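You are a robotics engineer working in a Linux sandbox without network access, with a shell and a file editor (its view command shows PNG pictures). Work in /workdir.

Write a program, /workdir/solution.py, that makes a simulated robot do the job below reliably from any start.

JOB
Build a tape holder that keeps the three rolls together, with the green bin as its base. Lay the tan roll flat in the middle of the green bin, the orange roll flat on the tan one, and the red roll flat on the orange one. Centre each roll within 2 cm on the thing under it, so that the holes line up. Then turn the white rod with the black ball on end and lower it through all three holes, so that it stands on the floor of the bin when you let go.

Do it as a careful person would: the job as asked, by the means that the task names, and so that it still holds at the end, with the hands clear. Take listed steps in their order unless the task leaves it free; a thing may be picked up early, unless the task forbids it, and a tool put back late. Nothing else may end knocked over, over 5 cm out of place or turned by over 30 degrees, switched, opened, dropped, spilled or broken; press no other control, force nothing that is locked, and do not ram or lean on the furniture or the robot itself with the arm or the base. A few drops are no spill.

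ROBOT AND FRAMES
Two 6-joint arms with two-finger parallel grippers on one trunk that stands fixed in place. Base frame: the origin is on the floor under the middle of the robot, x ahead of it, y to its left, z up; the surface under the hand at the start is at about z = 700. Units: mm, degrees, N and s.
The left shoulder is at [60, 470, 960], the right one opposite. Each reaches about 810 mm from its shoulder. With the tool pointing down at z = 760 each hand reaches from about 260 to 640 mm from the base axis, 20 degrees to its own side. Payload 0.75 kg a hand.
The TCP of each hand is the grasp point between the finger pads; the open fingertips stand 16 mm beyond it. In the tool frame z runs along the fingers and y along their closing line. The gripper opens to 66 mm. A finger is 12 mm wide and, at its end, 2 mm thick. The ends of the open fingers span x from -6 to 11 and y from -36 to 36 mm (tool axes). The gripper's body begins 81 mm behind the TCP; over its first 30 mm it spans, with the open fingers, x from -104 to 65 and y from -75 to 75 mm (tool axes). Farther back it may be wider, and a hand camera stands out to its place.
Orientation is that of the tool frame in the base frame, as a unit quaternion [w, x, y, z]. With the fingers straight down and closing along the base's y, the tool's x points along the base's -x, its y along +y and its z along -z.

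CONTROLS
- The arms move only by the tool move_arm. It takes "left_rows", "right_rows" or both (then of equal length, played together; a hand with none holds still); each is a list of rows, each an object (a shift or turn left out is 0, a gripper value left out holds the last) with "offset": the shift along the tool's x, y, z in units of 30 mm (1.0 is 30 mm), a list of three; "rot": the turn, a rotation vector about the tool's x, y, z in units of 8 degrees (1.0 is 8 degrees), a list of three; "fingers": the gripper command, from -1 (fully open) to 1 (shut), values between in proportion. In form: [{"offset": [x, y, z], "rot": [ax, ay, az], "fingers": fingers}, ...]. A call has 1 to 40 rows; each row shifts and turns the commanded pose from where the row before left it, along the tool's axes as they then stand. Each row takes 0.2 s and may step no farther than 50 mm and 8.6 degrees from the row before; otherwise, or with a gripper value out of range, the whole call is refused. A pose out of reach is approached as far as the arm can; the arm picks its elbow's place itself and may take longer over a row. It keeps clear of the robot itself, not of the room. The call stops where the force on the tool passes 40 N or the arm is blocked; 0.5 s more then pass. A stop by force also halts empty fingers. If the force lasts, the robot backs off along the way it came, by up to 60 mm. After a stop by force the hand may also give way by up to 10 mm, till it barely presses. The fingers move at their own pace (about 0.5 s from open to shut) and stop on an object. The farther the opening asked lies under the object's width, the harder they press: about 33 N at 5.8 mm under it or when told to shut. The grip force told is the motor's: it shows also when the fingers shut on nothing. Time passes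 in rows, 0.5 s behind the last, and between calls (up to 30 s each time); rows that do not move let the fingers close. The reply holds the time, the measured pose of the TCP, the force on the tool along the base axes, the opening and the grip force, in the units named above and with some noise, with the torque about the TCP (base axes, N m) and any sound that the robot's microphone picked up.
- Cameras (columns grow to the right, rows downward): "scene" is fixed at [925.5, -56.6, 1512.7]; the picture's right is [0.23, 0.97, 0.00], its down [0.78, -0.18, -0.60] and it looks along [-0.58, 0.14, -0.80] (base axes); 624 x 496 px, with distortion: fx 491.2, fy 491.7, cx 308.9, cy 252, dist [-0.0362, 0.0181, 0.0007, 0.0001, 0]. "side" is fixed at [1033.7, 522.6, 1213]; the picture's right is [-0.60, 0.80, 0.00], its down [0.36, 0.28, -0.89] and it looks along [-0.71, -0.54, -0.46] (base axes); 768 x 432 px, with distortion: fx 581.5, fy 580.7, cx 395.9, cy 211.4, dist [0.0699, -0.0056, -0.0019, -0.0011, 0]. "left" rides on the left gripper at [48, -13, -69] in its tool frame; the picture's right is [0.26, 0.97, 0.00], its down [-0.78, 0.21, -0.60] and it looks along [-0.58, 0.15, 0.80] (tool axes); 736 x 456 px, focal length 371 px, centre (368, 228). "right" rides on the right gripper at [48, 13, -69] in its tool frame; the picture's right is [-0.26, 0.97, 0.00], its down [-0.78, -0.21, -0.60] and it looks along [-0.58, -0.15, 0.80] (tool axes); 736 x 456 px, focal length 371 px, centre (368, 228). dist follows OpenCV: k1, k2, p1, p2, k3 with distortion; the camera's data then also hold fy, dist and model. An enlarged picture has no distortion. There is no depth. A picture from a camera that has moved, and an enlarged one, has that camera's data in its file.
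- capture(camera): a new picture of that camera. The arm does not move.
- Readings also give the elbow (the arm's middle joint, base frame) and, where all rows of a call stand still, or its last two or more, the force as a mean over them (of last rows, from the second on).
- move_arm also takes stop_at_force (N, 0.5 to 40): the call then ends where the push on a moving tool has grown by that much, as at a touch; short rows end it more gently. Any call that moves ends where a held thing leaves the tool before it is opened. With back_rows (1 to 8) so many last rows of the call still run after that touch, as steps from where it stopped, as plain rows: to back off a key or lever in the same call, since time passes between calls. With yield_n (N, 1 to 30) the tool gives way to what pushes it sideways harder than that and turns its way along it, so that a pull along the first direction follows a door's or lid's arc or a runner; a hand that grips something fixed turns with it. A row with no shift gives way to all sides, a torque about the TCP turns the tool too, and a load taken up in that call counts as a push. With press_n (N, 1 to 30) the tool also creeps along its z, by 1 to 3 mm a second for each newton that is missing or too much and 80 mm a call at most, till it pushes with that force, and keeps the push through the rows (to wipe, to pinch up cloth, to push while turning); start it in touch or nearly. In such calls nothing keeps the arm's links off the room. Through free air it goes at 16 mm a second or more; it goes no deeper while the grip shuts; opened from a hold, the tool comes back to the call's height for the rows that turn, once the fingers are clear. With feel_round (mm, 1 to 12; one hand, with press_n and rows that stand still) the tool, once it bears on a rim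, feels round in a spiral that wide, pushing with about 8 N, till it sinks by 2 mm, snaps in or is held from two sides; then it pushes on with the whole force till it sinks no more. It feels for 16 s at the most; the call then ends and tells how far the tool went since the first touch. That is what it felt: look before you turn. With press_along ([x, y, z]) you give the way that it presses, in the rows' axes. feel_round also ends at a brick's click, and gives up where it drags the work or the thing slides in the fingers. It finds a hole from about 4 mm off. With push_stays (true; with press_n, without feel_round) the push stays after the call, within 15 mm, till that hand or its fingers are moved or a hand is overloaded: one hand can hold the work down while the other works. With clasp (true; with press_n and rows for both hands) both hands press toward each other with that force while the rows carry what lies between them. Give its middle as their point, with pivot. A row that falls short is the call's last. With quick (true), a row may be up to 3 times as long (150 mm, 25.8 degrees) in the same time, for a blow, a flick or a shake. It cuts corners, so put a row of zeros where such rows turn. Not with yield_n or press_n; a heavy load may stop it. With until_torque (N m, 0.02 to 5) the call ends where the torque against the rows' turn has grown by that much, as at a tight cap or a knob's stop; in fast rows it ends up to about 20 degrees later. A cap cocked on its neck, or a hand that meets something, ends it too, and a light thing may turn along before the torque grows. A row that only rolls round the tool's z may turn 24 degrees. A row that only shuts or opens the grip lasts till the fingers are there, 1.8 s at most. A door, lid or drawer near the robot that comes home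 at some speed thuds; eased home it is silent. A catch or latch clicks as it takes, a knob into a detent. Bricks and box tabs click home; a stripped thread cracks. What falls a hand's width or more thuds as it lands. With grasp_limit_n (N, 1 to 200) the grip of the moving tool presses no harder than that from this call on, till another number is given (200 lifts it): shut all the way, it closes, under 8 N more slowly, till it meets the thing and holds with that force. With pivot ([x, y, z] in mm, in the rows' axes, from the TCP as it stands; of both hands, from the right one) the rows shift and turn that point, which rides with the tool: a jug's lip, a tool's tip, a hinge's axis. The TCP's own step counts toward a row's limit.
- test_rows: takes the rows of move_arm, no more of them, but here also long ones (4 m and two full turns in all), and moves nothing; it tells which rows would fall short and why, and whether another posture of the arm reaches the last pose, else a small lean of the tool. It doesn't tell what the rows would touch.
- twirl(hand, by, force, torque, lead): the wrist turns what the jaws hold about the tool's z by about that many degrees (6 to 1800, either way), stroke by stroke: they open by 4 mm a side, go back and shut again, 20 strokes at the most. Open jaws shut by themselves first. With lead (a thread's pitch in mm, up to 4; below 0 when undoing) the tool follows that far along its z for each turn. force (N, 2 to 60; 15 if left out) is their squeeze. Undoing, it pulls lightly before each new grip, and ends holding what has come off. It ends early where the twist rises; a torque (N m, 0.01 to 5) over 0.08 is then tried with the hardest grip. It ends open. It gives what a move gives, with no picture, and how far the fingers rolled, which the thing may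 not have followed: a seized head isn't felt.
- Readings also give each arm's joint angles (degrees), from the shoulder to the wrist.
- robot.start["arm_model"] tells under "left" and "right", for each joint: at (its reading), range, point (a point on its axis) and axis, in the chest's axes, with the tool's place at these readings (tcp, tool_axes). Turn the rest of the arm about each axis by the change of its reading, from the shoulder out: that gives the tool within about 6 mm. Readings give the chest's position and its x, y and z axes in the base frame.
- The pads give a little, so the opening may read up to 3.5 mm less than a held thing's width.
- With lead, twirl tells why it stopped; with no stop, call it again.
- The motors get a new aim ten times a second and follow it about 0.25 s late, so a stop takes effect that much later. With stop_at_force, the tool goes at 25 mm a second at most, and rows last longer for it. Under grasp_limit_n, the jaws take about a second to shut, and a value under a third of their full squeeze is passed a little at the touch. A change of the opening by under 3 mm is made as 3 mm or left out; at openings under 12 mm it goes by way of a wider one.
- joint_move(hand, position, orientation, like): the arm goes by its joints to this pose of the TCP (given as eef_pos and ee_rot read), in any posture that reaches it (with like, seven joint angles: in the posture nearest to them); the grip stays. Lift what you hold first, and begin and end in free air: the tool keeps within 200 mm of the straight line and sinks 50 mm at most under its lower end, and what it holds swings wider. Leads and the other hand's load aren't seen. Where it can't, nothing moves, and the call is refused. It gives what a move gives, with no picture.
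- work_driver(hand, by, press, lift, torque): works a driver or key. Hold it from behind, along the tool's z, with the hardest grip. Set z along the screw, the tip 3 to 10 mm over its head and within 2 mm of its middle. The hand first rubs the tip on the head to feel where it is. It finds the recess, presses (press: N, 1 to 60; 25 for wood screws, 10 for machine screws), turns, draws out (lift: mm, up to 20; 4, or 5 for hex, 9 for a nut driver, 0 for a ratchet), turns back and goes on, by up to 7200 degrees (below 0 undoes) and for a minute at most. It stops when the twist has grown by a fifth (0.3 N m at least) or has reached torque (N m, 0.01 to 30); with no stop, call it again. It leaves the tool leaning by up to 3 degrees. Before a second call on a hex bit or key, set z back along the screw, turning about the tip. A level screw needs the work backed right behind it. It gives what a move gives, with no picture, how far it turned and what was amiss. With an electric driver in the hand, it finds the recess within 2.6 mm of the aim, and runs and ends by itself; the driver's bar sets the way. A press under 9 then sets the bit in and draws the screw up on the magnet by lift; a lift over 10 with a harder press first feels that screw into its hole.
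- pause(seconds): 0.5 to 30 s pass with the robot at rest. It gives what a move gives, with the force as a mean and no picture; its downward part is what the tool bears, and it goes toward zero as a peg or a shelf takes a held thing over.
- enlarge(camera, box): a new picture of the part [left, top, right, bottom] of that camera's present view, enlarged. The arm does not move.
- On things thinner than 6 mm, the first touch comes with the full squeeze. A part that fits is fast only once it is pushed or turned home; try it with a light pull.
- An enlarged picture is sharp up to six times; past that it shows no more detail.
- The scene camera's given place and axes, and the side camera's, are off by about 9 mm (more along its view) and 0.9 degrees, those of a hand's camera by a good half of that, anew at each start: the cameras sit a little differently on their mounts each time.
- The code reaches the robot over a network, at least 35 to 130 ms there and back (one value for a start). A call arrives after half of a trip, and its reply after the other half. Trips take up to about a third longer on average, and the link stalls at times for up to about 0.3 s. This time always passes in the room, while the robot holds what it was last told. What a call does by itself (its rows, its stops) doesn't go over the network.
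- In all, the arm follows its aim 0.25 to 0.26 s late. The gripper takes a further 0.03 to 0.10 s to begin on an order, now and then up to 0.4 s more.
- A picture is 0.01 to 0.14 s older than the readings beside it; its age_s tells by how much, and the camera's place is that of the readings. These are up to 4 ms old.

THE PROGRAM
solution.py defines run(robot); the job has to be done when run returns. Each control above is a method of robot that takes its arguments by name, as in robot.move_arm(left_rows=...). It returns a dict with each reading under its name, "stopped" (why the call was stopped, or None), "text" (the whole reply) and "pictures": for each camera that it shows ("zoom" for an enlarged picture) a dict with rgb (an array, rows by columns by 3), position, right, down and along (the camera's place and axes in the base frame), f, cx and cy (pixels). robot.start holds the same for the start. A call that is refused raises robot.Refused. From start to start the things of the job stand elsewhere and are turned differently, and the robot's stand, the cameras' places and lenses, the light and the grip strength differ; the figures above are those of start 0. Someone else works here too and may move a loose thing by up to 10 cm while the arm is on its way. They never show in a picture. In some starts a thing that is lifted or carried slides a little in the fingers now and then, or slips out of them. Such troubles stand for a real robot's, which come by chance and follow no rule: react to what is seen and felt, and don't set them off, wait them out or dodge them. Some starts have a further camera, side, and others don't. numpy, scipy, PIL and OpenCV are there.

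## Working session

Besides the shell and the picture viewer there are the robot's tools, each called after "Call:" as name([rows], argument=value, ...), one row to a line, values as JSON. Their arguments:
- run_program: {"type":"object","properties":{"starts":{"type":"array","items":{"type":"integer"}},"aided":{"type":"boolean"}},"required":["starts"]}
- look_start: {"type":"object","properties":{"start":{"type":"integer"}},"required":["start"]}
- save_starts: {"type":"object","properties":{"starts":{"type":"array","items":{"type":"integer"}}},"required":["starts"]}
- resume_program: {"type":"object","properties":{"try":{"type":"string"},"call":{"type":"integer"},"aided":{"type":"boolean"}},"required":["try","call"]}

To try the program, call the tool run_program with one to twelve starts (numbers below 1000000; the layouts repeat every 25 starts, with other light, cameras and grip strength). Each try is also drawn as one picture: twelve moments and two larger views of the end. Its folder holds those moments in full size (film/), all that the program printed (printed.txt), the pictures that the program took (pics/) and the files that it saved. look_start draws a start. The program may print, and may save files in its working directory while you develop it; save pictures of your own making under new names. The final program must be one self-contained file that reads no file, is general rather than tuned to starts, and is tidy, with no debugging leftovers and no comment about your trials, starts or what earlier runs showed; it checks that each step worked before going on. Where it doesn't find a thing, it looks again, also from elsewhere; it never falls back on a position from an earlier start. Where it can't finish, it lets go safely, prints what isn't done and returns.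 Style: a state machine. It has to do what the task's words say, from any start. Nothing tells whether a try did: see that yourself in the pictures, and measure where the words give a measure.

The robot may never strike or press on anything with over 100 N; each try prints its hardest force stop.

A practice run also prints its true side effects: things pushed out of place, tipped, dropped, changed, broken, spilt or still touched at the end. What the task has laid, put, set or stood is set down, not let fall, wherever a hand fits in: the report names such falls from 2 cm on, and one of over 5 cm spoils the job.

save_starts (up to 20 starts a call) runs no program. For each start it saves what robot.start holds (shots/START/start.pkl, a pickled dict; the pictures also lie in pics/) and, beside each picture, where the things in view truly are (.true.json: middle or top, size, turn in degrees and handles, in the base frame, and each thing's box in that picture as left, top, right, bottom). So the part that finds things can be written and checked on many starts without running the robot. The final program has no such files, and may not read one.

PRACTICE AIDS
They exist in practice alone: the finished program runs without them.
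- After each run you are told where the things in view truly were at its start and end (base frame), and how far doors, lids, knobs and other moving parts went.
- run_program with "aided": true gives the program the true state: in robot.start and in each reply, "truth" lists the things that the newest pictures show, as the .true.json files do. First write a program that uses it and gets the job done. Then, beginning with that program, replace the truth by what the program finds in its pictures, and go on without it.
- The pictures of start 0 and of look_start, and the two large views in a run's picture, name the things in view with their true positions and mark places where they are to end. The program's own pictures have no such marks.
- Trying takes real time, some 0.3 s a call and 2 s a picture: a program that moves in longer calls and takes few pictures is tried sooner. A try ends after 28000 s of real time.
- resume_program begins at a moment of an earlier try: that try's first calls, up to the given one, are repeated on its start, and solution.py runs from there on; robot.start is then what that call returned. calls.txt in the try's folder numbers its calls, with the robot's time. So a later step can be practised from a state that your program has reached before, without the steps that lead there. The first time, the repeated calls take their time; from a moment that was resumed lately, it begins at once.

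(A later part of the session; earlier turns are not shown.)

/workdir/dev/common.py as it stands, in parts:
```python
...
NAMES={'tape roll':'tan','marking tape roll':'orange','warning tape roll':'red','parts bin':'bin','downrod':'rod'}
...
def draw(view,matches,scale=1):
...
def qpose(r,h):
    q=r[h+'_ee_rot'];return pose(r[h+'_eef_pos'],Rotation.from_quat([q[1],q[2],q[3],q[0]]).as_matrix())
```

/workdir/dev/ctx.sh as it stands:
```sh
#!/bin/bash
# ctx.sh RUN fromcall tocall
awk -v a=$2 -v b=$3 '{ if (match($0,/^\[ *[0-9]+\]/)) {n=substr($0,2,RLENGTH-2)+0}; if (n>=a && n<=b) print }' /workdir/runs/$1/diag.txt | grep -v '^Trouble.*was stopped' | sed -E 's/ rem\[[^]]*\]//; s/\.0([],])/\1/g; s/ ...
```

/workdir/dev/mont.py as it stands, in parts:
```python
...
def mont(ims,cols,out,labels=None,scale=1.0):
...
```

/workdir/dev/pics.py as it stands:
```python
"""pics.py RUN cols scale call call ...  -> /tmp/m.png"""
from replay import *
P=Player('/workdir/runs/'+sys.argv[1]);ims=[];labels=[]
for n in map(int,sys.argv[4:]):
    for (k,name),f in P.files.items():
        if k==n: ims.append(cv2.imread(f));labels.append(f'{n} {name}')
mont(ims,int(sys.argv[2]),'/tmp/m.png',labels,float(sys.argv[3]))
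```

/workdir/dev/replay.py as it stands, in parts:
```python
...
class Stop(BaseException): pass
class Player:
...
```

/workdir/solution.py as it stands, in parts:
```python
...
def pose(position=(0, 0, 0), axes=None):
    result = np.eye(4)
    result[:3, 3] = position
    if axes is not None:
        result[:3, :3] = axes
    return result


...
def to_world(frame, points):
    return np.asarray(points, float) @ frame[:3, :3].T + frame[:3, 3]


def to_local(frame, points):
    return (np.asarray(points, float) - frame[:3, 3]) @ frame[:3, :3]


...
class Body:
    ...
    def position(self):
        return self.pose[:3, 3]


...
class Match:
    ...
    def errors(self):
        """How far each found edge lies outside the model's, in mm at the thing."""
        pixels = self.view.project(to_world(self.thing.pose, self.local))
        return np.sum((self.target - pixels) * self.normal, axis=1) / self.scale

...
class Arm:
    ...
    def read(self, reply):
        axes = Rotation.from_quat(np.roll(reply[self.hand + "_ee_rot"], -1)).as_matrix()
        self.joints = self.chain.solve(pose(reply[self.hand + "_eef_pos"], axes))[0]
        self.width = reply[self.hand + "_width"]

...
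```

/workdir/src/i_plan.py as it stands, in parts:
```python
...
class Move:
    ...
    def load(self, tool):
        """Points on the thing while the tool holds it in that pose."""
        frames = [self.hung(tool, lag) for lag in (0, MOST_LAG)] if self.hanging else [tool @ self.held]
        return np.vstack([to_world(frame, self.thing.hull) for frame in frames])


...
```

```bash
cd /workdir; W=220 dev/ctx.sh 021_start12 0 100
```

```text
[9] survey ->PLAN gauge[12.8 27.7] tan[0.1 -0.6 0] orange[-0.4 -0.3 0] red[-0.4 -0.8 0] rod[0.1 -1 0] holder 1
[9] plan ->APPROACH tan roll left pick[368 51 -0 10]
[15] approach->GRASP w44.0 tool[328.9 222.8 782.5] off[-0.2 0.1 -1.6 -0.1 3.4 1.8] true[374 233 724] tilt0 est-true[0.2 -0.3 0] tilt0.0
 probe w17.0 phase-3.9
 probe w18.4 phase-9.8
 probe w16.4 phase4.8
[25] grasp ->LIFT w16.4 tool[329.6 225.1 736.2] true[375 227 725] tilt1 est-true[-0.8 5.7 -1] tilt0.0 phase4.8
[27] lift ->CARRY w15.8 tool[328.4 227.3 767.9] true[374 232 725] tilt2 est-true[-0.5 -0.8 1.2] tilt1.7 held[-6.1 45.3 41.1] ax[9.4 1.1 -56.5]
[31] carry ->ALIGN w15.6 tool[359.4 1.2 862.8] true[388 -44 821] tilt8 est-true[-14.2 275.3 -94.8] tilt1.7 at[561 104 -3 17] held[-6.1 45.3 41.1] ax[9.4 1.1 -56.5]
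[36] align ->LOWER w15.6 tool[358.3 1.9 842.7] true[378 -42 804] tilt8 est-true[0.6 -0 0.6] tilt8.0 inbin[-2 -2 74] ph-1.0 held[-5.8 45.2 41.3] ax[9.2 1.4 -56.5]
[42] lower ->RELEASE w15.6 tool[361.8 0.1 771.1] true[376 -44 730] tilt0 est-true[0.7 0.2 0.4] tilt0.1 inbin[-0 -3 0] ph0.0 held[-5.7 45.2 41.5] ax[9.1 1.4 -56.5]
[46] release ->SURVEY w26.8 tool[353.1 -2.6 826.1] true[376 -44 730] tilt0 est-true[0.8 0.2 0.3] tilt0.0 inbin[-0 -3 0] ph0.0
[50] survey ->PLAN gauge[2.3 7.2] tan[0.4 0.2 0.3] orange[-0.5 -0.2 -0] red[-0.4 -0.7 -0] rod[0 -0.9 -0] holder 2
[50] plan ->APPROACH orange roll right pick[437 117 -0 -0]
[56] approach->GRASP w44.0 tool[442.1 -245 777.7] off[1.3 -1.2 2.5 -6 -2.6 3.5] true[397 -245 725] tilt0 est-true[-0.4 -0.2 -0] tilt0.0
 probe w16.4 phase-10.7
 probe w17.6 phase-15.8
 probe w15.8 phase-6.9
[65] grasp ->LIFT w15.8 tool[441.1 -242 732.5] true[398 -246 725] tilt0 est-true[-1.4 0.8 -0] tilt0.0 phase-6.9
[67] lift ->CARRY w15.8 tool[439.8 -244.2 764.9] true[396 -247 758] tilt0 est-true[-0.5 -1.1 -0.9] tilt0.4 held[1.8 -44.4 8] ax[0.2 -0.3 -57.3]
[70] carry ->ALIGN w15.6 tool[388.2 -1.5 834.5] true[371 -40 826] tilt7 est-true[24.5 -208.1 -68.9] tilt0.4 at[565 73 -2 -7] held[1.8 -44.4 8] ax[0.2 -0.3 -57.3]
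[75] align ->LOWER w15.6 tool[393 -1.8 820] true[378 -44 809] tilt8 est-true[0.9 0.4 1.2] tilt8.3 inbin[-0 -1 79] ph7.0 held[1.8 -44.4 8.1] ax[0.2 -0.3 -57.3]
[90] lower ->RELEASE w15.8 tool[386.1 -6.3 786.1] true[373 -49 779] tilt0 est-true[0.2 0.4 1.3] tilt0.3 inbin[3.2 2.8 49] ph0.0 held[1.9 -44.3 4.6] ax[-4.5 1.4 -57.1]
[94] release ->SURVEY w26.8 tool[385.4 -15.5 818.1] true[371 -58 779] tilt0 est-true[0.1 -0.3 0.3] tilt0.0 inbin[12 0.4 49] ph0.0
[97] survey ->PLAN gauge[1.8 6.9] tan[6.5 13.6 0.3] orange[-0 -0.7 0.3] red[-0.8 -0.9 -0] rod[-0.3 -0.8 -0] holder 3
[97] plan ->APPROACH red roll right pick[587 29 0 -10]
```

View /workdir/runs/021_start19/film.png

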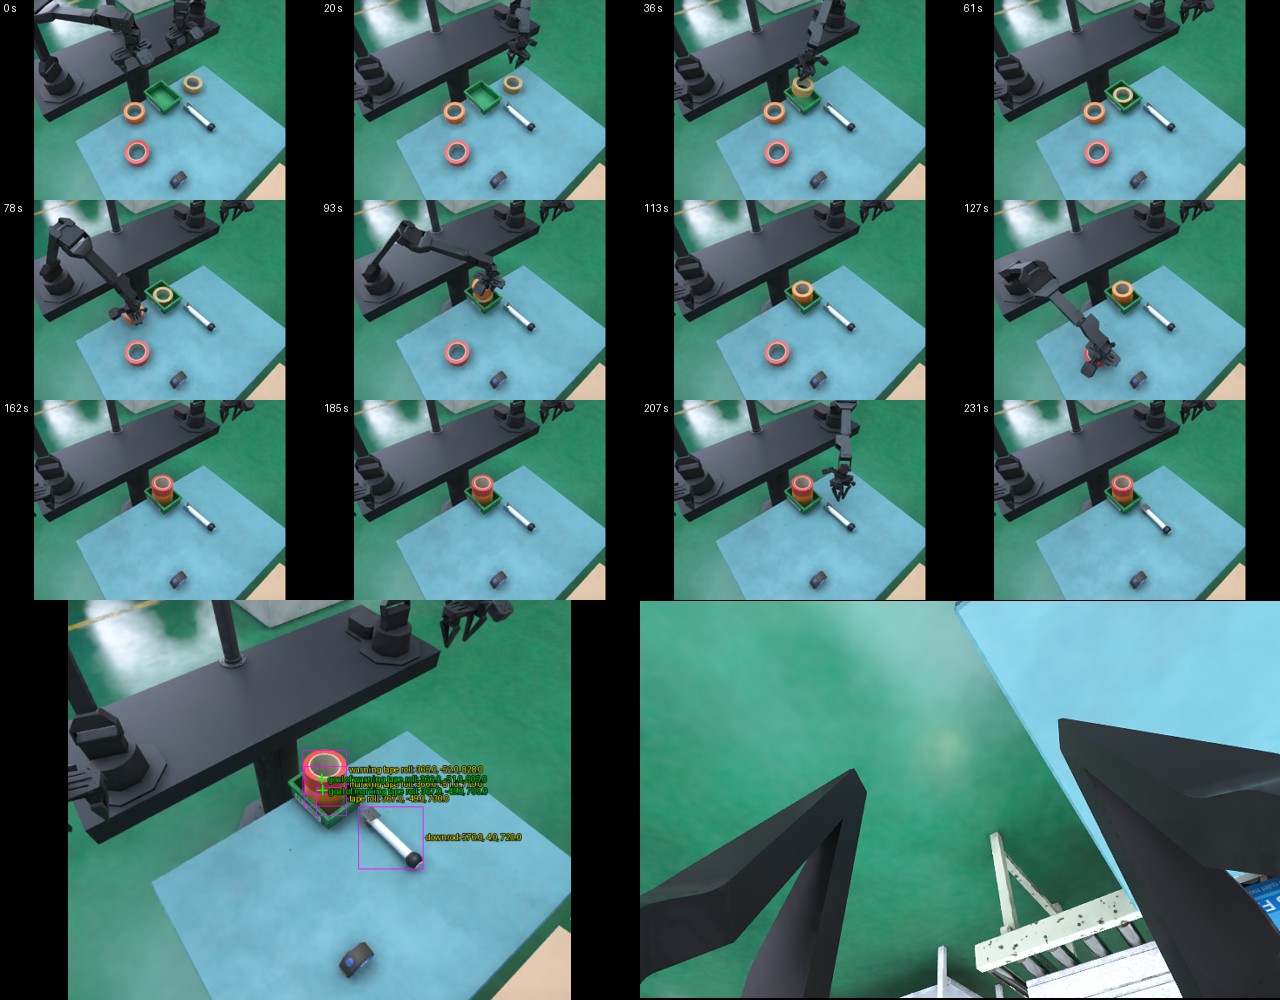

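```bash
cd /workdir/dev; cat > f2.py <<'EOF'
from replay import *
d='/workdir/runs/'+sys.argv[1];L=pickle.load(open(d+'/log.pkl','rb'));T={}
for n in range(0,int(sys.argv[3])+1):
    name,kw,r=L[n]
    if isinstance(r,dict): T.update({NAMES.get(t['name']):t for t in r.get('truth') or []})
    if name=='move_arm' and n>=int(sys.argv[2]):
        h='left' if 'left_rows' in kw else 'right'
        s=qpose(r,h)[:3,:3]@np.sum([x.get('offset',[0,0,0]) for x in kw[h+'_rows']],0)*30
        print(n,h[0],len(kw[h+'_rows']),'cmd',s.round(),'pos',r[h+'_eef_pos'],'F',np.round(r[h+'_force']),'w',r[h+'_width'],r['stopped'] and r['stopped'][:50] or '',*[f"{k}{[int(x) for x in T[k]['centre']]}t{T[k]['tilt']}y{T[k]['yaw']:.0f}" for k in sys.argv[4:]])
EOF
python3 f2.py 021_start12 70 96 orange tan bin; python3 pics.py 021_start12 3 0.8 75 79 82 86 90 94
```

```text
73 r 4 cmd [  5.  -9. -21.] pos [387.6, -9.0, 820.1] F [3. 4. 4.] w 15.6  orange[378, -44, 810]t8y-11 tan[376, -44, 730]t0y-90 bin[379, -44, 730]t0y-90
76 r 13 cmd [ -7.   3. -23.] pos [382.2, -9.7, 791.3] F [-12. -15.   2.] w 15.6  orange[372, -46, 780]t1y-11 tan[371, -44, 730]t0y-90 bin[374, -44, 730]t0y-89
79 r 3 cmd [-0. -1. -6.] pos [382.8, -9.4, 789.6] F [-10. -13.   5.] w 15.6  orange[373, -46, 779]t0y-11 tan[371, -44, 730]t0y-90 bin[374, -44, 730]t0y-89
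80 r 2 cmd [-3. -3. -6.] pos [382.8, -9.4, 789.6] F [-13. -18.   7.] w 15.6  orange[373, -46, 779]t0y-11 tan[371, -44, 730]t0y-90 bin[374, -44, 730]t0y-89
83 r 5 cmd [ 6. -4. -5.] pos [385.5, -9.9, 787.7] F [-12. -13.  10.] w 16.0  orange[372, -45, 779]t0y-16 tan[370, -59, 730]t0y-75 bin[369, -46, 730]t0y-87
84 r 2 cmd [-0. -4. -5.] pos [385.8, -10.1, 787.6] F [ 9. 18. 15.] w 15.6  orange[372, -45, 779]t0y-16 tan[370, -59, 730]t0y-75 bin[369, -46, 730]t0y-87
87 r 3 cmd [ 4.  0. 18.] pos [385.7, -13.9, 787.4] F [12. 22.  3.] w 15.8  orange[373, -49, 779]t0y-15 tan[371, -59, 730]t0y-75 bin[370, -46, 730]t0y-87
88 r 2 cmd [ -4.  -8. -30.] pos [386.2, -14.2, 786.8] F [-6. -2. 22.] w 15.8  orange[373, -49, 779]t0y-15 tan[371, -59, 730]t0y-75 bin[370, -46, 730]t0y-87
91 r 1 cmd [0. 0. 0.] pos [387.4, -25.7, 763.6] F [3. 5. 6.] w 26.8  orange[372, -55, 779]t0y-15 tan[371, -63, 730]t0y-75 bin[370, -46, 730]t0y-87
92 r 7 cmd [-0. 12. 82.] pos [384.7, -23.2, 818.8] F [ 5.  7. -7.] w 26.8  orange[371, -58, 779]t0y-15 tan[371, -63, 730]t0y-75 bin[370, -46, 730]t0y-87
95 r 30 cmd [  24. -412.  158.] pos [328.8, -435.6, 1009.3] F [12.  1.  2.] w 65.8  orange[371, -58, 779]t0y-15 tan[371, -63, 730]t0y-75 bin[370, -46, 730]t0y-87
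```

View /tmp/m.png

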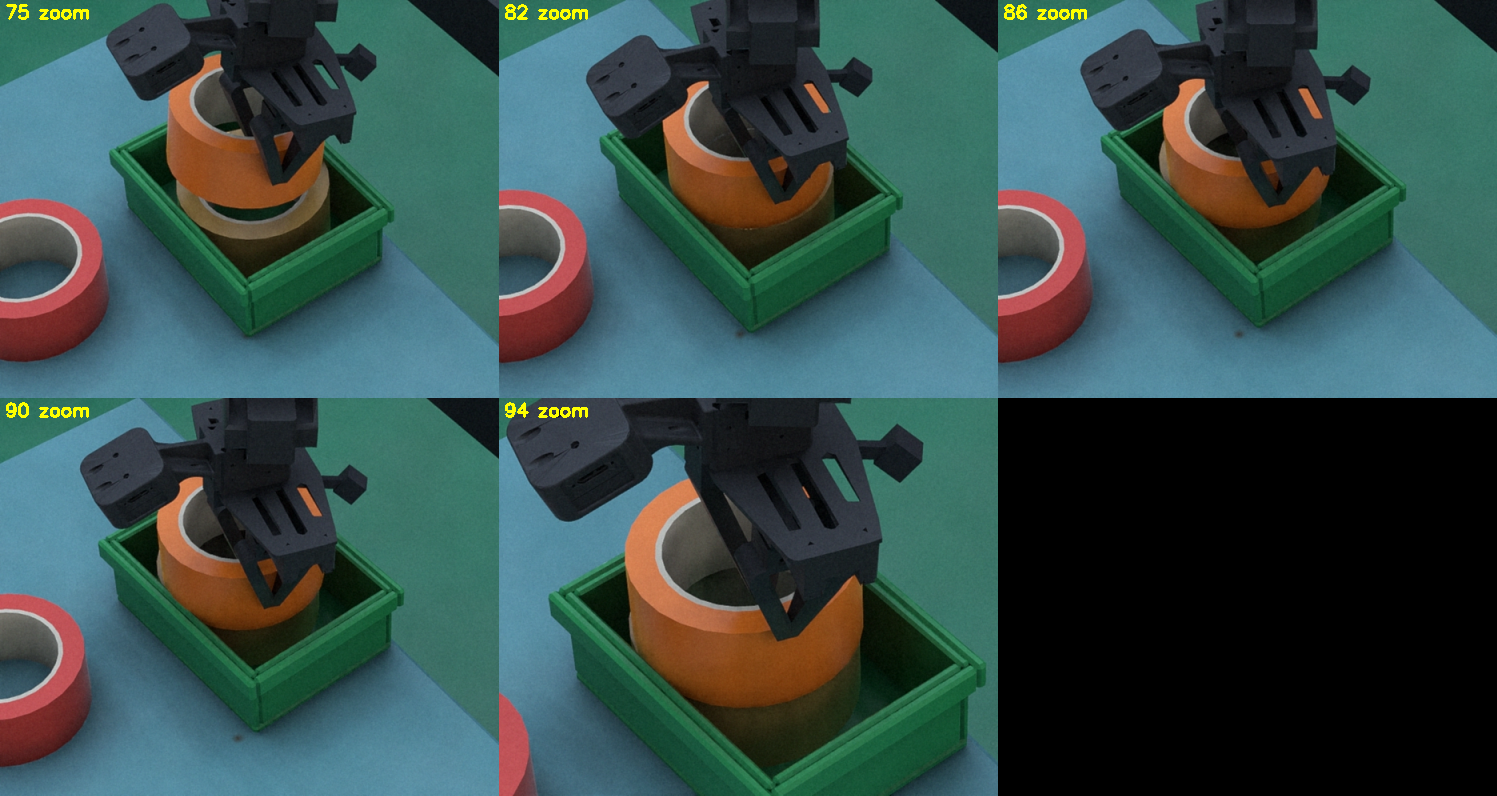

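```bash
cd /workdir/dev; cat r7.py; python3 r7.py 021_start12 70 95; cd ..; dev/ctx.sh 021_start15 40 160
```

```text
from replay import *
import io,contextlib
d='/workdir/runs/'+sys.argv[1];a,b=int(sys.argv[2]),int(sys.argv[3])
ns={};_po=np.get_printoptions();exec(compile(open(d+'/solution.py').read(),'sol','exec'),ns)
np.set_printoptions(precision=2);P=Player(d,b);W=ns['World'];out=[]
def hook(name):
    f=getattr(W,name)
    def g(self,arm,thing,*x,**k):
        t0=arm.tool
        r=f(self,arm,thing,*x,**k)
        T=self.robot.truth.get(thing.name)
        if P.n>=a: out.append(f'{P.n} {name} pos{thing.position} ax{thing.axis} z{thing.pose[:3,2]} true{T["centre"]} {T["yaw"]} {T["tilt"]} dtool{difference(arm.tool,t0)}\n      held{np.round(r[:3,0]*57.3,1) if r is not None else 0} {r[:3,3] if r is not None else 0} toolz{arm.tool[:3,2]*57.3} tool{arm.tool[:3,3]} joints{arm.joints}')
        return r
    setattr(W,name,g)
hook('take_bearings');hook('relate')
with contextlib.redirect_stdout(io.StringIO()):
    try: ns['run'](P)
    except Stop: pass
print('\n'.join(out))
72 relate pos[368.99 -46.57 826.76] ax[-0.13  0.01  0.99] z[-0.13  0.01  0.99] true[371.0, -40.0, 826.0] -11.0 7 dtool[-2.11  3.8   1.66 -0.37  0.02  0.01]
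      held[-4.6 57.1 -0.2] [  1.95 -44.45   7.89] toolz[  7.46  -0.77 -56.81] tool[383.84  -4.92 836.11] joints[55.61 49.26 55.24 -0.48 73.25 73.69]
75 relate pos[376.38 -50.94 810.25] ax[-0.14  0.    0.99] z[-0.14  0.    0.99] true[378.0, -44.0, 809.0] -11.0 8 dtool[-0.25 -0.53 -0.45 -0.44  0.28  0.1 ]
      held[-4.7 57.1 -0.3] [  1.79 -44.43   8.06] toolz[  7.93  -0.46 -56.75] tool[390.51  -9.14 820.02] joints[54.88 49.75 57.5  -0.84 69.42 73.  ]
78 relate pos[371.58 -50.41 782.9 ] ax[-0.01 -0.01  1.  ] z[-0.01 -0.01  1.  ] true[372.0, -46.0, 780.0] -11.0 1 dtool[1.13 2.52 2.19 1.15 0.45 0.62]
      held[-5.1 57.1  0.4] [  1.44 -44.5    7.82] toolz[  2.24   0.6  -57.25] tool[385.99  -8.49 791.73] joints[53.71 53.58 55.81  3.88 70.08 70.37]
82 relate pos[371.79 -49.82 782.72] ax[ 0.01 -0.01  1.  ] z[ 0.01 -0.01  1.  ] true[373.0, -46.0, 779.0] -11.0 0 dtool[-4.32  1.59  1.14 -0.14  0.45  5.03]
      held[-9.3 56.5  0.6] [  1.24 -44.52   7.91] toolz[  1.39   0.27 -57.28] tool[382.35  -6.65 791.09] joints[53.63 54.3  54.74  4.02 70.91 70.17]
86 relate pos[370.85 -48.89 783.88] ax[ 0.02 -0.01  1.  ] z[ 0.02 -0.01  1.  ] true[372.0, -45.0, 779.0] -16.0 0 dtool[-0.1   0.21  0.59 -0.02  0.11  0.04]
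      held[-4.6 57.1  1. ] [  1.53 -44.39   5.37] toolz[  1.92   0.2  -57.27] tool[385.25  -6.96 789.89] joints[53.54 54.51 54.7   3.42 70.43 75.14]
90 relate pos[371.22 -55.51 780.27] ax[ 0.01 -0.    1.  ] z[ 0.01 -0.    1.  ] true[373.0, -49.0, 779.0] -15.0 0 dtool[-1.44 -2.45 -3.32 -0.31 -0.9   0.91]
      held[-5.2 57.   1.8] [  1.86 -44.32   4.61] toolz[  4.4    0.35 -57.13] tool[384.08 -13.22 786.14] joints[53.69 52.79 58.24  2.19 67.4  74.55]
[40] grasp ->LIFT w15.6 tool[422 353.4 740.9] true[377 330 724] tilt0 est-true[7.1 1.7 11.9] tilt3.3 phase0.3
[42] lift ->CARRY w15.6 tool[422.9 354.1 773.6] true[379 329 756] tilt0 est-true[6.4 1.6 12.7] tilt3.0 held[1 -44 6.4] ax[0.6 0.2 -57.3]
[46] carry ->ALIGN w15.6 tool[445.7 52.4 830.8] true[486 39 807] tilt11 est-true[-99.9 291.4 -38.3] tilt3.0 at[564 -128 2 8] held[1 -44 6.4] ax[0.6 0.2 -57.3]
[54] align ->LOWER w15.6 tool[445.3 44.9 811.7] true[486 33 798] tilt9 est-true[3.1 2.5 6.4] tilt8.5 inbin[4.2 7.4 68] ph-1.0 held[1 -44.5 8.7] ax[-1.5 1.4 -57.3]
[61] lower ->RELEASE w15.6 tool[443.4 50 741.5] true[487 44 730] tilt0 est-true[0 -0.1 0.4] tilt0.1 inbin[1.1 0.8 0] ph0.0 held[-0.6 -44 11.1] ax[-1.7 0.1 -57.3]
[65] release ->SURVEY w26.5 tool[443.2 49.9 788.1] true[486 44 730] tilt0 est-true[0.5 -0.1 0.3] tilt0.0 inbin[1.1 0.8 0] ph0.0
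[68] survey ->PLAN gauge[2 -3.9] tan[0.5 -0.2 0.3] orange[-0.8 1.3 -0] red[-1.1 -0.3 -0] rod[1 -1.4 -0] holder 2
[68] plan ->APPROACH orange roll right pick[412 -8 0 25]
[74] approach->GRASP w44.1 tool[402.8 -209.2 786.3] off[-0.5 0.2 -0.8 2.2 1.7 2.1] true[355 -197 725] tilt0 est-true[-0.8 1.3 -0] tilt0.0
 probe w17.2 phase0.8
 probe w18.3 phase-2.8
 probe w17.9 phase8.7
[83] grasp ->LIFT w17.9 tool[393.8 -218.2 745.7] true[360 -194 725] tilt0 est-true[-5.8 -1.7 -0] tilt0.0 phase8.7
[85] lift ->CARRY w17.9 tool[391.8 -220.6 778.6] true[359 -196 758] tilt0 est-true[-1.3 1.1 -0.4] tilt0.2 held[-7.4 42.6 19.9] ax[24 -0.1 -52]
[90] carry ->ALIGN w17.9 tool[441.4 43.9 841.4] true[487 40 814] tilt5 est-true[-129.3 -235 -56.4] tilt0.2 at[642 154 3 31] held[-7.4 42.6 19.9] ax[24 -0.1 -52]
[95] align ->LOWER w17.9 tool[445.4 46.6 829.3] true[487 44 806] tilt8 est-true[0.2 0.2 0.9] tilt8.0 inbin[0.2 1 76] ph-9.0 held[-7.3 42.6 19.7] ax[24.2 0.1 -51.9]
[111] lower ->TROUBLE w16.8 tool[444.3 45.6 802.5] true[487 44 783] tilt4 est-true[0.4 -0.1 0.6] tilt4.4 inbin[0.5 -3.1 53] ph-4.0 held[-0.6 43.5 18.3] ax[13.8 -3.4 -55.5]
Trouble in LOWER: the orange roll doesn't come to rest
[113] recover ->CARRY w16.8 tool[444.4 45.6 802.5] true[487 44 783] tilt4 est-true[-1.2 -0.3 -3] tilt2.6 held[-2.2 42 21.5] ax[15.8 -0.3 -55.1]
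[117] carry ->ALIGN w16.4 tool[442.5 31.4 815.4] true[484 29 793] tilt10 est-true[1.4 14.6 -13] tilt2.6 at[633 154 4 20] held[-2.2 42 21.5] ax[15.8 -0.3 -55.1]
[119] align ->CARRY w16.4 tool[441.7 29.6 815.7] true[484 29 793] tilt10 est-true[-0 -0.1 0.8] tilt9.7 inbin[4.8 6.5 63] ph-2.0 held[-0.2 43.3 19.8] ax[10.8 -1.7 -56.3]
[119] carry ->TROUBLE w16.4 tool[441.7 29.6 815.7] true[484 29 793] tilt10 est-true[-0 -0.1 0.8] tilt9.7 at[631 154 4 20] held[-0.2 43.3 19.8] ax[10.8 -1.7 -56.3]
Trouble in CARRY: the orange roll can't be put down as it is held
[121] recover ->CARRY w16.4 tool[441.8 29.1 816.2] true[484 29 793] tilt10 est-true[0.3 -0.4 1.9] tilt10.7 held[0.3 43.4 19.5] ax[9.8 -1.6 -56.4]
[121] carry ->TROUBLE w16.4 tool[441.8 29.1 816.2] true[484 29 793] tilt10 est-true[0.3 -0.4 1.9] tilt10.7 at[631 154 4 20] held[0.3 43.4 19.5] ax[9.8 -1.6 -56.4]
Trouble in CARRY: the orange roll can't be put down as it is held
[123] recover ->SET_ASIDE w16.4 tool[442 28.9 816.7] true[484 28 794] tilt10 est-true[0.5 0.4 1.4] tilt10.7 held[0.3 43.4 19.5] ax[9.8 -1.6 -56.4]
[123] set_aside->CARRY w16.4 tool[442 28.9 816.7] true[484 28 794] tilt10 est-true[0.5 0.4 1.4] tilt10.7 held[0.3 43.4 19.5] ax[9.8 -1.6 -56.4]
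[126] carry ->ALIGN w16.4 tool[420.4 -270.4 786.7] true[453 -270 765] tilt1 est-true[31.5 298.4 30.4] tilt10.7 at[413 119 2 10] held[0.3 43.4 19.5] ax[9.8 -1.6 -56.4]
[131] align ->LOWER w16.4 tool[419.6 -272.5 776.8] true[464 -270 755] tilt1 est-true[-1.5 1.3 1.1] tilt0.7 inbin[61.1 300.8 25] ph8.0 held[-0.2 43.4 20] ax[10.7 -2 -56.3]
[137] lower ->RELEASE w16.4 tool[420.4 -271.5 746.3] true[465 -269 725] tilt0 est-true[-1.7 1.2 0.5] tilt0.4 inbin[60 299.9 -5] ph8.0 held[-0 43.3 20] ax[10.4 -1.7 -56.3]
[141] release ->SURVEY w34.3 tool[423.6 -281 800.5] true[465 -269 725] tilt0 est-true[-1.6 1.2 -0] tilt0.0 inbin[60 299.9 -5] ph8.0
[146] survey ->PLAN gauge[1.5 -4.1] tan[-0.5 0.2 0.3] orange[-1.9 0.8 -0] red[-1.5 -0.5 -0] rod[0.4 -1.6 -0] holder 2
[146] plan ->APPROACH orange roll right pick[479 -134 -0 20]
[152] approach->GRASP w44.1 tool[454.8 -220.7 785] off[-0.6 0.6 -1.6 2.7 3.2 1.2] true[465 -269 725] tilt0 est-true[-1.7 0.3 0] tilt0.0
 probe w18.3 phase9.7
 probe w16.4 phase3.8
[158] grasp ->LIFT w16.4 tool[476.1 -226.1 742.5] true[460 -265 726] tilt1 est-true[3.3 -3.8 -1] tilt0.0 phase3.8
[160] lift ->CARRY w16.4 tool[475 -227.2 772.4] true[460 -267 756] tilt1 est-true[-2.7 -0.2 2.3] tilt3.6 held[-4.5 43.6 13.8] ax[17.3 -2.3 -54.6]
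```

```bash
cd /workdir/dev; cat v1.py | head -20; python3 v1.py 021_start12 78 82
```

```text
"""v1.py RUN call [call...] : overlay of the last fit made after each call"""
from replay import *
import io,contextlib
d='/workdir/runs/'+sys.argv[1];calls=[int(a) for a in sys.argv[2:]]
ns={};exec(compile(open(d+'/solution.py').read(),'sol','exec'),ns)
P=Player(d,max(calls));F=ns['Fit'];init=F.__init__;ims={};info={}
def new(self,*a,**k):
    init(self,*a,**k)
    if P.n in calls:
        vs=list(dict.fromkeys(m.view for m in self.matches))
        ims[P.n]=[draw(v,self.matches) for v in vs]
        info[P.n]=[(vs.index(m.view),m.thing.name,m.good(),m.expected) for m in self.matches if m.expected]
F.__init__=new
with contextlib.redirect_stdout(io.StringIO()):
    try: ns['run'](P)
    except Stop: pass
for n in calls: print(n,info.get(n))
allims=[i for n in calls for i in ims.get(n,[])]
mont(allims,2,'/tmp/m.png')
78 [(0, 'green bin', 3, 11), (0, 'tan roll', 7, 21), (0, 'red roll', 12, 86), (0, 'orange roll', 108, 150), (1, 'green bin', 82, 107), (1, 'tan roll', 2, 21), (1, 'red roll', 102, 105), (1, 'orange roll', 56, 85)]
82 [(0, 'green bin', 7, 8), (0, 'tan roll', 14, 22), (0, 'red roll', 85, 91), (0, 'rod', 1, 1), (0, 'orange roll', 120, 165), (1, 'green bin', 85, 104), (1, 'tan roll', 4, 26), (1, 'red roll', 93, 96), (1, 'orange roll', 58, 85)]
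```

View /tmp/m.png

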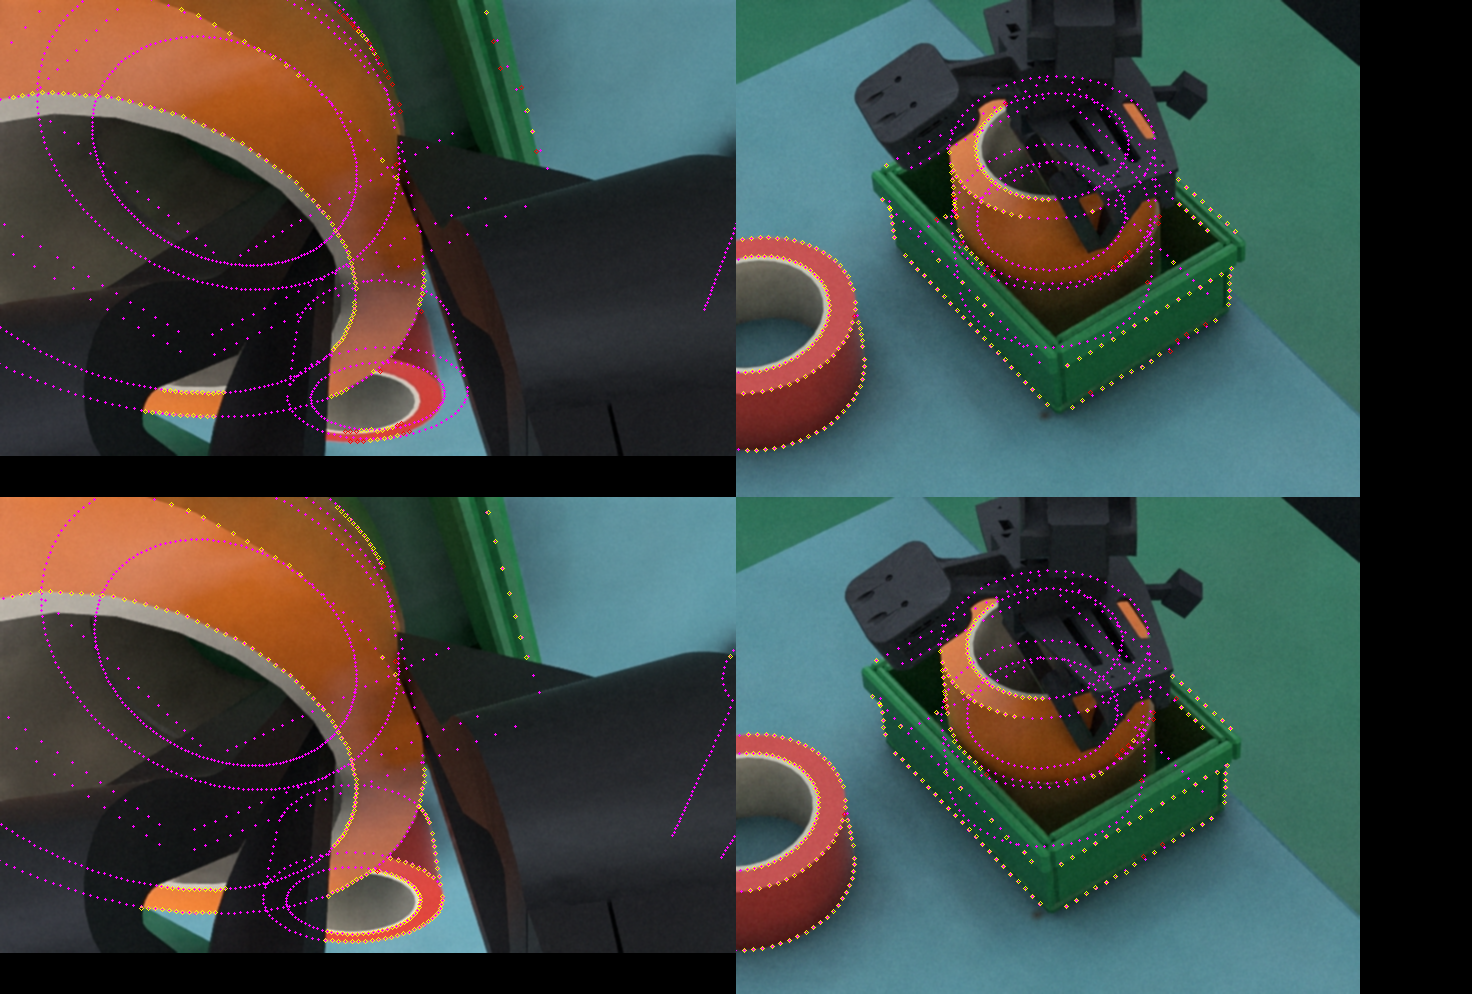

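```bash
cd /workdir/dev; cat > v4.py <<'EOF'
"""merit of the tan roll along the bin, in the pictures of the inspect after the orange roll's release"""
from replay import *
import io,contextlib
ims=[]
for d in sys.argv[1:]:
    d='/workdir/runs/'+d;ns={};exec(compile(open(d+'/solution.py').read(),'sol','exec'),ns)
    P=Player(d);W=ns['World'];f=W.inspect;F=ns['Fit'];init=F.__init__;last=[]
    def new(self,*a,**k): init(self,*a,**k);last[:]=[self]
    F.__init__=new;out=[]
    def g(self,arm,thing):
        f(self,arm,thing)
        if thing.name!='orange roll' or thing.position[2]<770: return
        views=list(dict.fromkeys(m.view for m in last[0].matches));tan=self.rolls[0];T=self.robot.truth
        true=to_local(self.bin.pose,self.bin.position+np.array(T['tan roll']['centre'])-T['green bin']['centre'])[0] if 'green bin' in T else 0
        p0=tan.pose;row=[]
        for s in range(-18,19,3):
            tan.pose=pose(to_world(self.bin.pose,[s,0,30.3]))
            ms=[ns['Match'](v,tan,2.0,self.things) for v in views]
            row.append('+'.join(str(int(np.sum(abs(m.errors())<1.6))) for m in ms))
        tan.pose=p0;ims.extend(draw(v,[]) for v in views)
        out.append(f'{d[14:]} true {true:.0f}: '+' '.join(row));raise Stop('done')
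    W.inspect=g
    with contextlib.redirect_stdout(io.StringIO()):
        try: ns['run'](P)
        except Stop: pass
    print(*out,flush=True)
mont(ims[:6],2,'/tmp/m.png',scale=0.8)
EOF
python3 v4.py 021_start12 021_start11 021_start2 021_start35 021_start14 021_start17
```

```text
021_start12 true -17: 2+13 2+20 8+22 2+7 2+2 1+1 1+1 1+1 1+0 0+0 0+0 1+1 1+1
021_start11 true 3: 2+2 3+2 3+3 6+2 4+3 0+2 0+6 0+5 0+2 0+9 0+4 0+1 0+2
021_start2 true -0: 0+1 0+2 0+1 0+3 0+5 0+7 1+24 3+11 2+3 2+2 1+2 2+2 1+3
021_start35 true 1: 0+1 0+2 0+3 0+3 0+5 5+2 9+5 2+7 2+7 1+3 1+3 1+2 1+2
021_start14 true -1: 0+1 0+1 0+2 0+1 0+4 0+10 0+21 0+10 0+11 4+7 5+4 3+4 2+2
021_start17 true -0: 1+4 1+4 2+3 1+3 1+4 8+5 3+8 0+8 0+4 0+7 0+6 0+3 0+3
```

View /tmp/m.png

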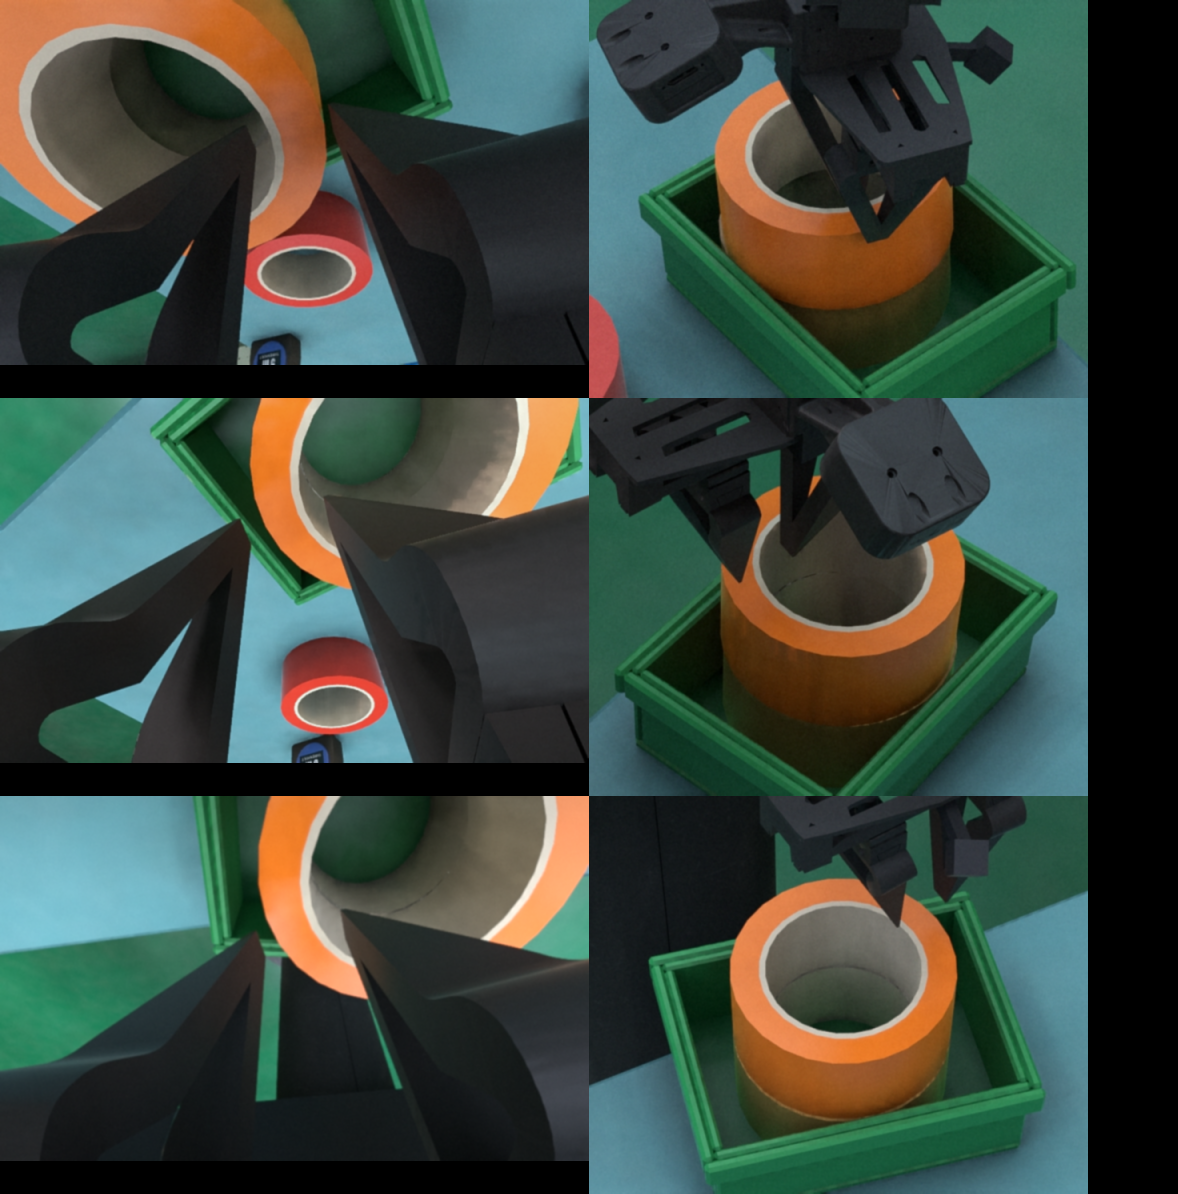

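```bash
cd /workdir/dev; cat t12.py; cd ..; dev/ctx.sh 019_start19 138 192; grep -h "plan.*rod.*spot" runs/01[69]_*/diag.txt runs/02*/diag.txt | cut -c1-120 | head -20; grep -l "plan.*rod.*spot" runs/01[0-9]_*/diag.txt runs/02*/diag.txt
```

```text
import sys;sys.path.insert(0,'/workdir/dev')
from t11 import *
def desc(m):
    if m is None: return 'NONE'
    a=m.arm;c=a.coordinates(m.pick);s=f"{a.hand[0]} pick r{c[0]:.0f} spin{c[3]:.0f} lean{c[4]:.0f},{c[5]:.0f} e{a.ease(m.pick):.0f}"
    if m.hanging:
        merit,h=m.best_hang();return s+f' hang {h} merit {merit:.0f}'
    m.choose_drop(m.pick);w=m.way_down();d=a.coordinates(w[-1])
    return s+f" -> r{d[0]:.0f} spin{d[3]:.0f} e{min(a.ease(t) for t in w):.0f}"+(f' SPOT{m.spot[:2,3]}' if m.spot is not None else '')
for n in map(int,sys.argv[1:]):
    r=Fake(n);W=World(r);W.survey()
    sh=(r.T['bin'].position-W.bin.position)*[1,1,0]
    for b in(*W.things,*(v.body for v in W.views.values())): b.pose=moved(b.pose,sh)
    W.chart_table();arms=[Arm(r,h) for h in HANDS]
    for th in W.order[1:]:
        cells=np.linalg.norm(GRID-th.position[:2],axis=-1)<95
        for k in range(3):
            t0=time.time();m=Planner(W,arms,[]).choose(th)
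            print(n,th.name[:3],desc(m),'%.0fs'%(time.time()-t0))
            if m is None or m.spot is None: break
            th.pose=m.spot
        th.pose=pose(W.seat(th));th.laid=True
        b=((W.bare>0)|cells).astype(np.uint8)
        b&=np.max([table_area(v) for v in W.views.values()],axis=0);W.bare=CELL*cv2.distanceTransform(b,cv2.DIST_L2,3)
[138] survey ->PLAN gauge[0.2 -11.6] tan[1.1 -5.4 0.3] orange[2.1 -7.2 0.3] red[0.6 -5.2 0.3] rod[2.1 -6.4 -0] holder 4
[138] plan ->APPROACH rod left spot [436 120] pick[673 132 -24 19]
[145] approach->GRASP w37.6 tool[557.4 40.5 765.5] off[-1.4 -0.3 1.5 6.1 -1.6 -0.2] true[578 28 721] tilt0 est-true[1.7 -4.8 -0] tilt0.0
 stopped in row 9 (left hand): the force on the tool passed its limit at 40 N 
[148] grasp ->TROUBLE w37.6 tool[576.7 26.6 739.5] true[578 28 721] tilt0 est-true[-3.3 -5.1 -0] tilt0.0
[148] recover ->WITHDRAW w37.6 tool[576.7 26.6 739.5] true[578 28 721] tilt0 est-true[-3.3 -5.1 -0] tilt0.0
[150] withdraw->SURVEY w37.6 tool[554.9 31.2 793.2] true[578 28 721] tilt0 est-true[-3.3 -5.1 -0] tilt0.0
[154] survey ->PLAN gauge[0.2 -11.6] tan[0.7 -5.3 0.3] orange[1.6 -6.9 0.3] red[0.6 -5.2 0.3] rod[-3 -5.9 0] holder 4
[154] plan ->APPROACH rod left spot [532 168] pick[669 132 -24 19]
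[162] approach->GRASP w37.6 tool[555.2 40.4 763.5] off[-1.7 -0.2 1.4 6.7 -1 0.6] true[578 28 721] tilt0 est-true[0.7 -5.5 0] tilt0.0
[166] grasp ->LIFT w23.9 tool[568.7 22.9 726.1] true[578 26 721] tilt3 est-true[-2.9 -3.7 -0] tilt0.0
[168] lift ->CARRY w23.9 tool[567.7 25.6 755.8] true[577 28 751] tilt3 est-true[-4.7 -3.2 3.8] tilt0.1 hang-71 ball[-73.8 2.6 -23.6]
[172] carry ->ALIGN w23.9 tool[532 149.9 765.4] true[538 161 761] tilt26 est-true[34.4 -136.4 -6.2] tilt0.1 at[564 104 -0 19] hang-71 ball[-73.8 2.6 -23.6]
[177] align ->LOWER w23.9 tool[524.1 150.1 752] true[529 163 748] tilt27 est-true[3 -5.7 2.3] tilt0.4 inbin[172.9 203.2 18] ph7.0 hang-69 ball[-67.2 2.6 -24]
[184] lower ->RELEASE w23.9 tool[526.2 146.8 725.9] true[533 159 724] tilt25 est-true[2.3 -5.5 -1.5] tilt5.1 inbin[176.7 199 -6] ph7.0 hang-70 ball[-68.1 6.6 -20.5]
[188] release ->SURVEY w42.2 tool[504.5 132.8 765.4] true[525 165 721] tilt0 est-true[7 -3.8 1.9] tilt7.5 inbin[169 205.4 -9] ph7.0
[192] survey ->PLAN gauge[0 -11.5] tan[0.5 -5 0.3] orange[1.1 -6.5 0.3] red[0.6 -5.2 0.3] rod[4.5 -2.6 0] holder 4
[192] plan ->APPROACH rod left pick[539 -83 8 0]
[134] plan    ->APPROACH rod left spot [556. 216.] pick[ 618. -135.   12.   10.] opening 38
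[463] plan    ->APPROACH rod left spot [460.  48.] pick[675. 130. -25.  23.] opening 38
[128] plan    ->APPROACH rod left spot [532. 168.] pick[ 621. -117.   12.   10.] opening 38
[138] plan    ->APPROACH rod left spot [436. 120.] pick[673. 132. -24.  19.] opening 38
[154] plan    ->APPROACH rod left spot [532. 168.] pick[669. 132. -24.  19.] opening 38
[135] plan    ->APPROACH rod left spot [508. 192.] pick[ 623. -117.   12.   10.] opening 38
[114] plan    ->APPROACH rod left spot [388.   0.] pick[540. -33.   0.   0.] opening 38
[126] plan    ->APPROACH rod left spot [484. 240.] pick[ 606. -106.   12.   20.] opening 38
[113] plan    ->APPROACH rod left spot [556. 288.] pick[600.  95. -12.  -0.] opening 38
[129] plan    ->APPROACH rod left spot [508. 216.] pick[ 619. -135.   12.   10.] opening 38
[128] plan    ->APPROACH rod left spot [460. 144.] pick[672. 131. -24.  19.] opening 38
[136] plan    ->APPROACH rod left spot [484. 120.] pick[672. 131. -25.  23.] opening 38
[140] plan    ->APPROACH rod left spot [436. 120.] pick[672. 129. -24.  19.] opening 38
[111] plan    ->APPROACH rod left spot [436.  24.] pick[540. -31.  12.  10.] opening 38
runs/013_start8/diag.txt
runs/014_start8/diag.txt
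runs/015_start10/diag.txt
runs/015_start14/diag.txt
runs/016_start16/diag.txt
runs/016_start19/diag.txt
runs/016_start22/diag.txt
runs/017_start22/diag.txt
runs/017_start35/diag.txt
runs/019_start19/diag.txt
runs/019_start22/diag.txt
runs/019_start35/diag.txt
runs/020_start8/diag.txt
runs/021_start14/diag.txt
runs/021_start16/diag.txt
runs/021_start19/diag.txt
runs/021_start35/diag.txt
```

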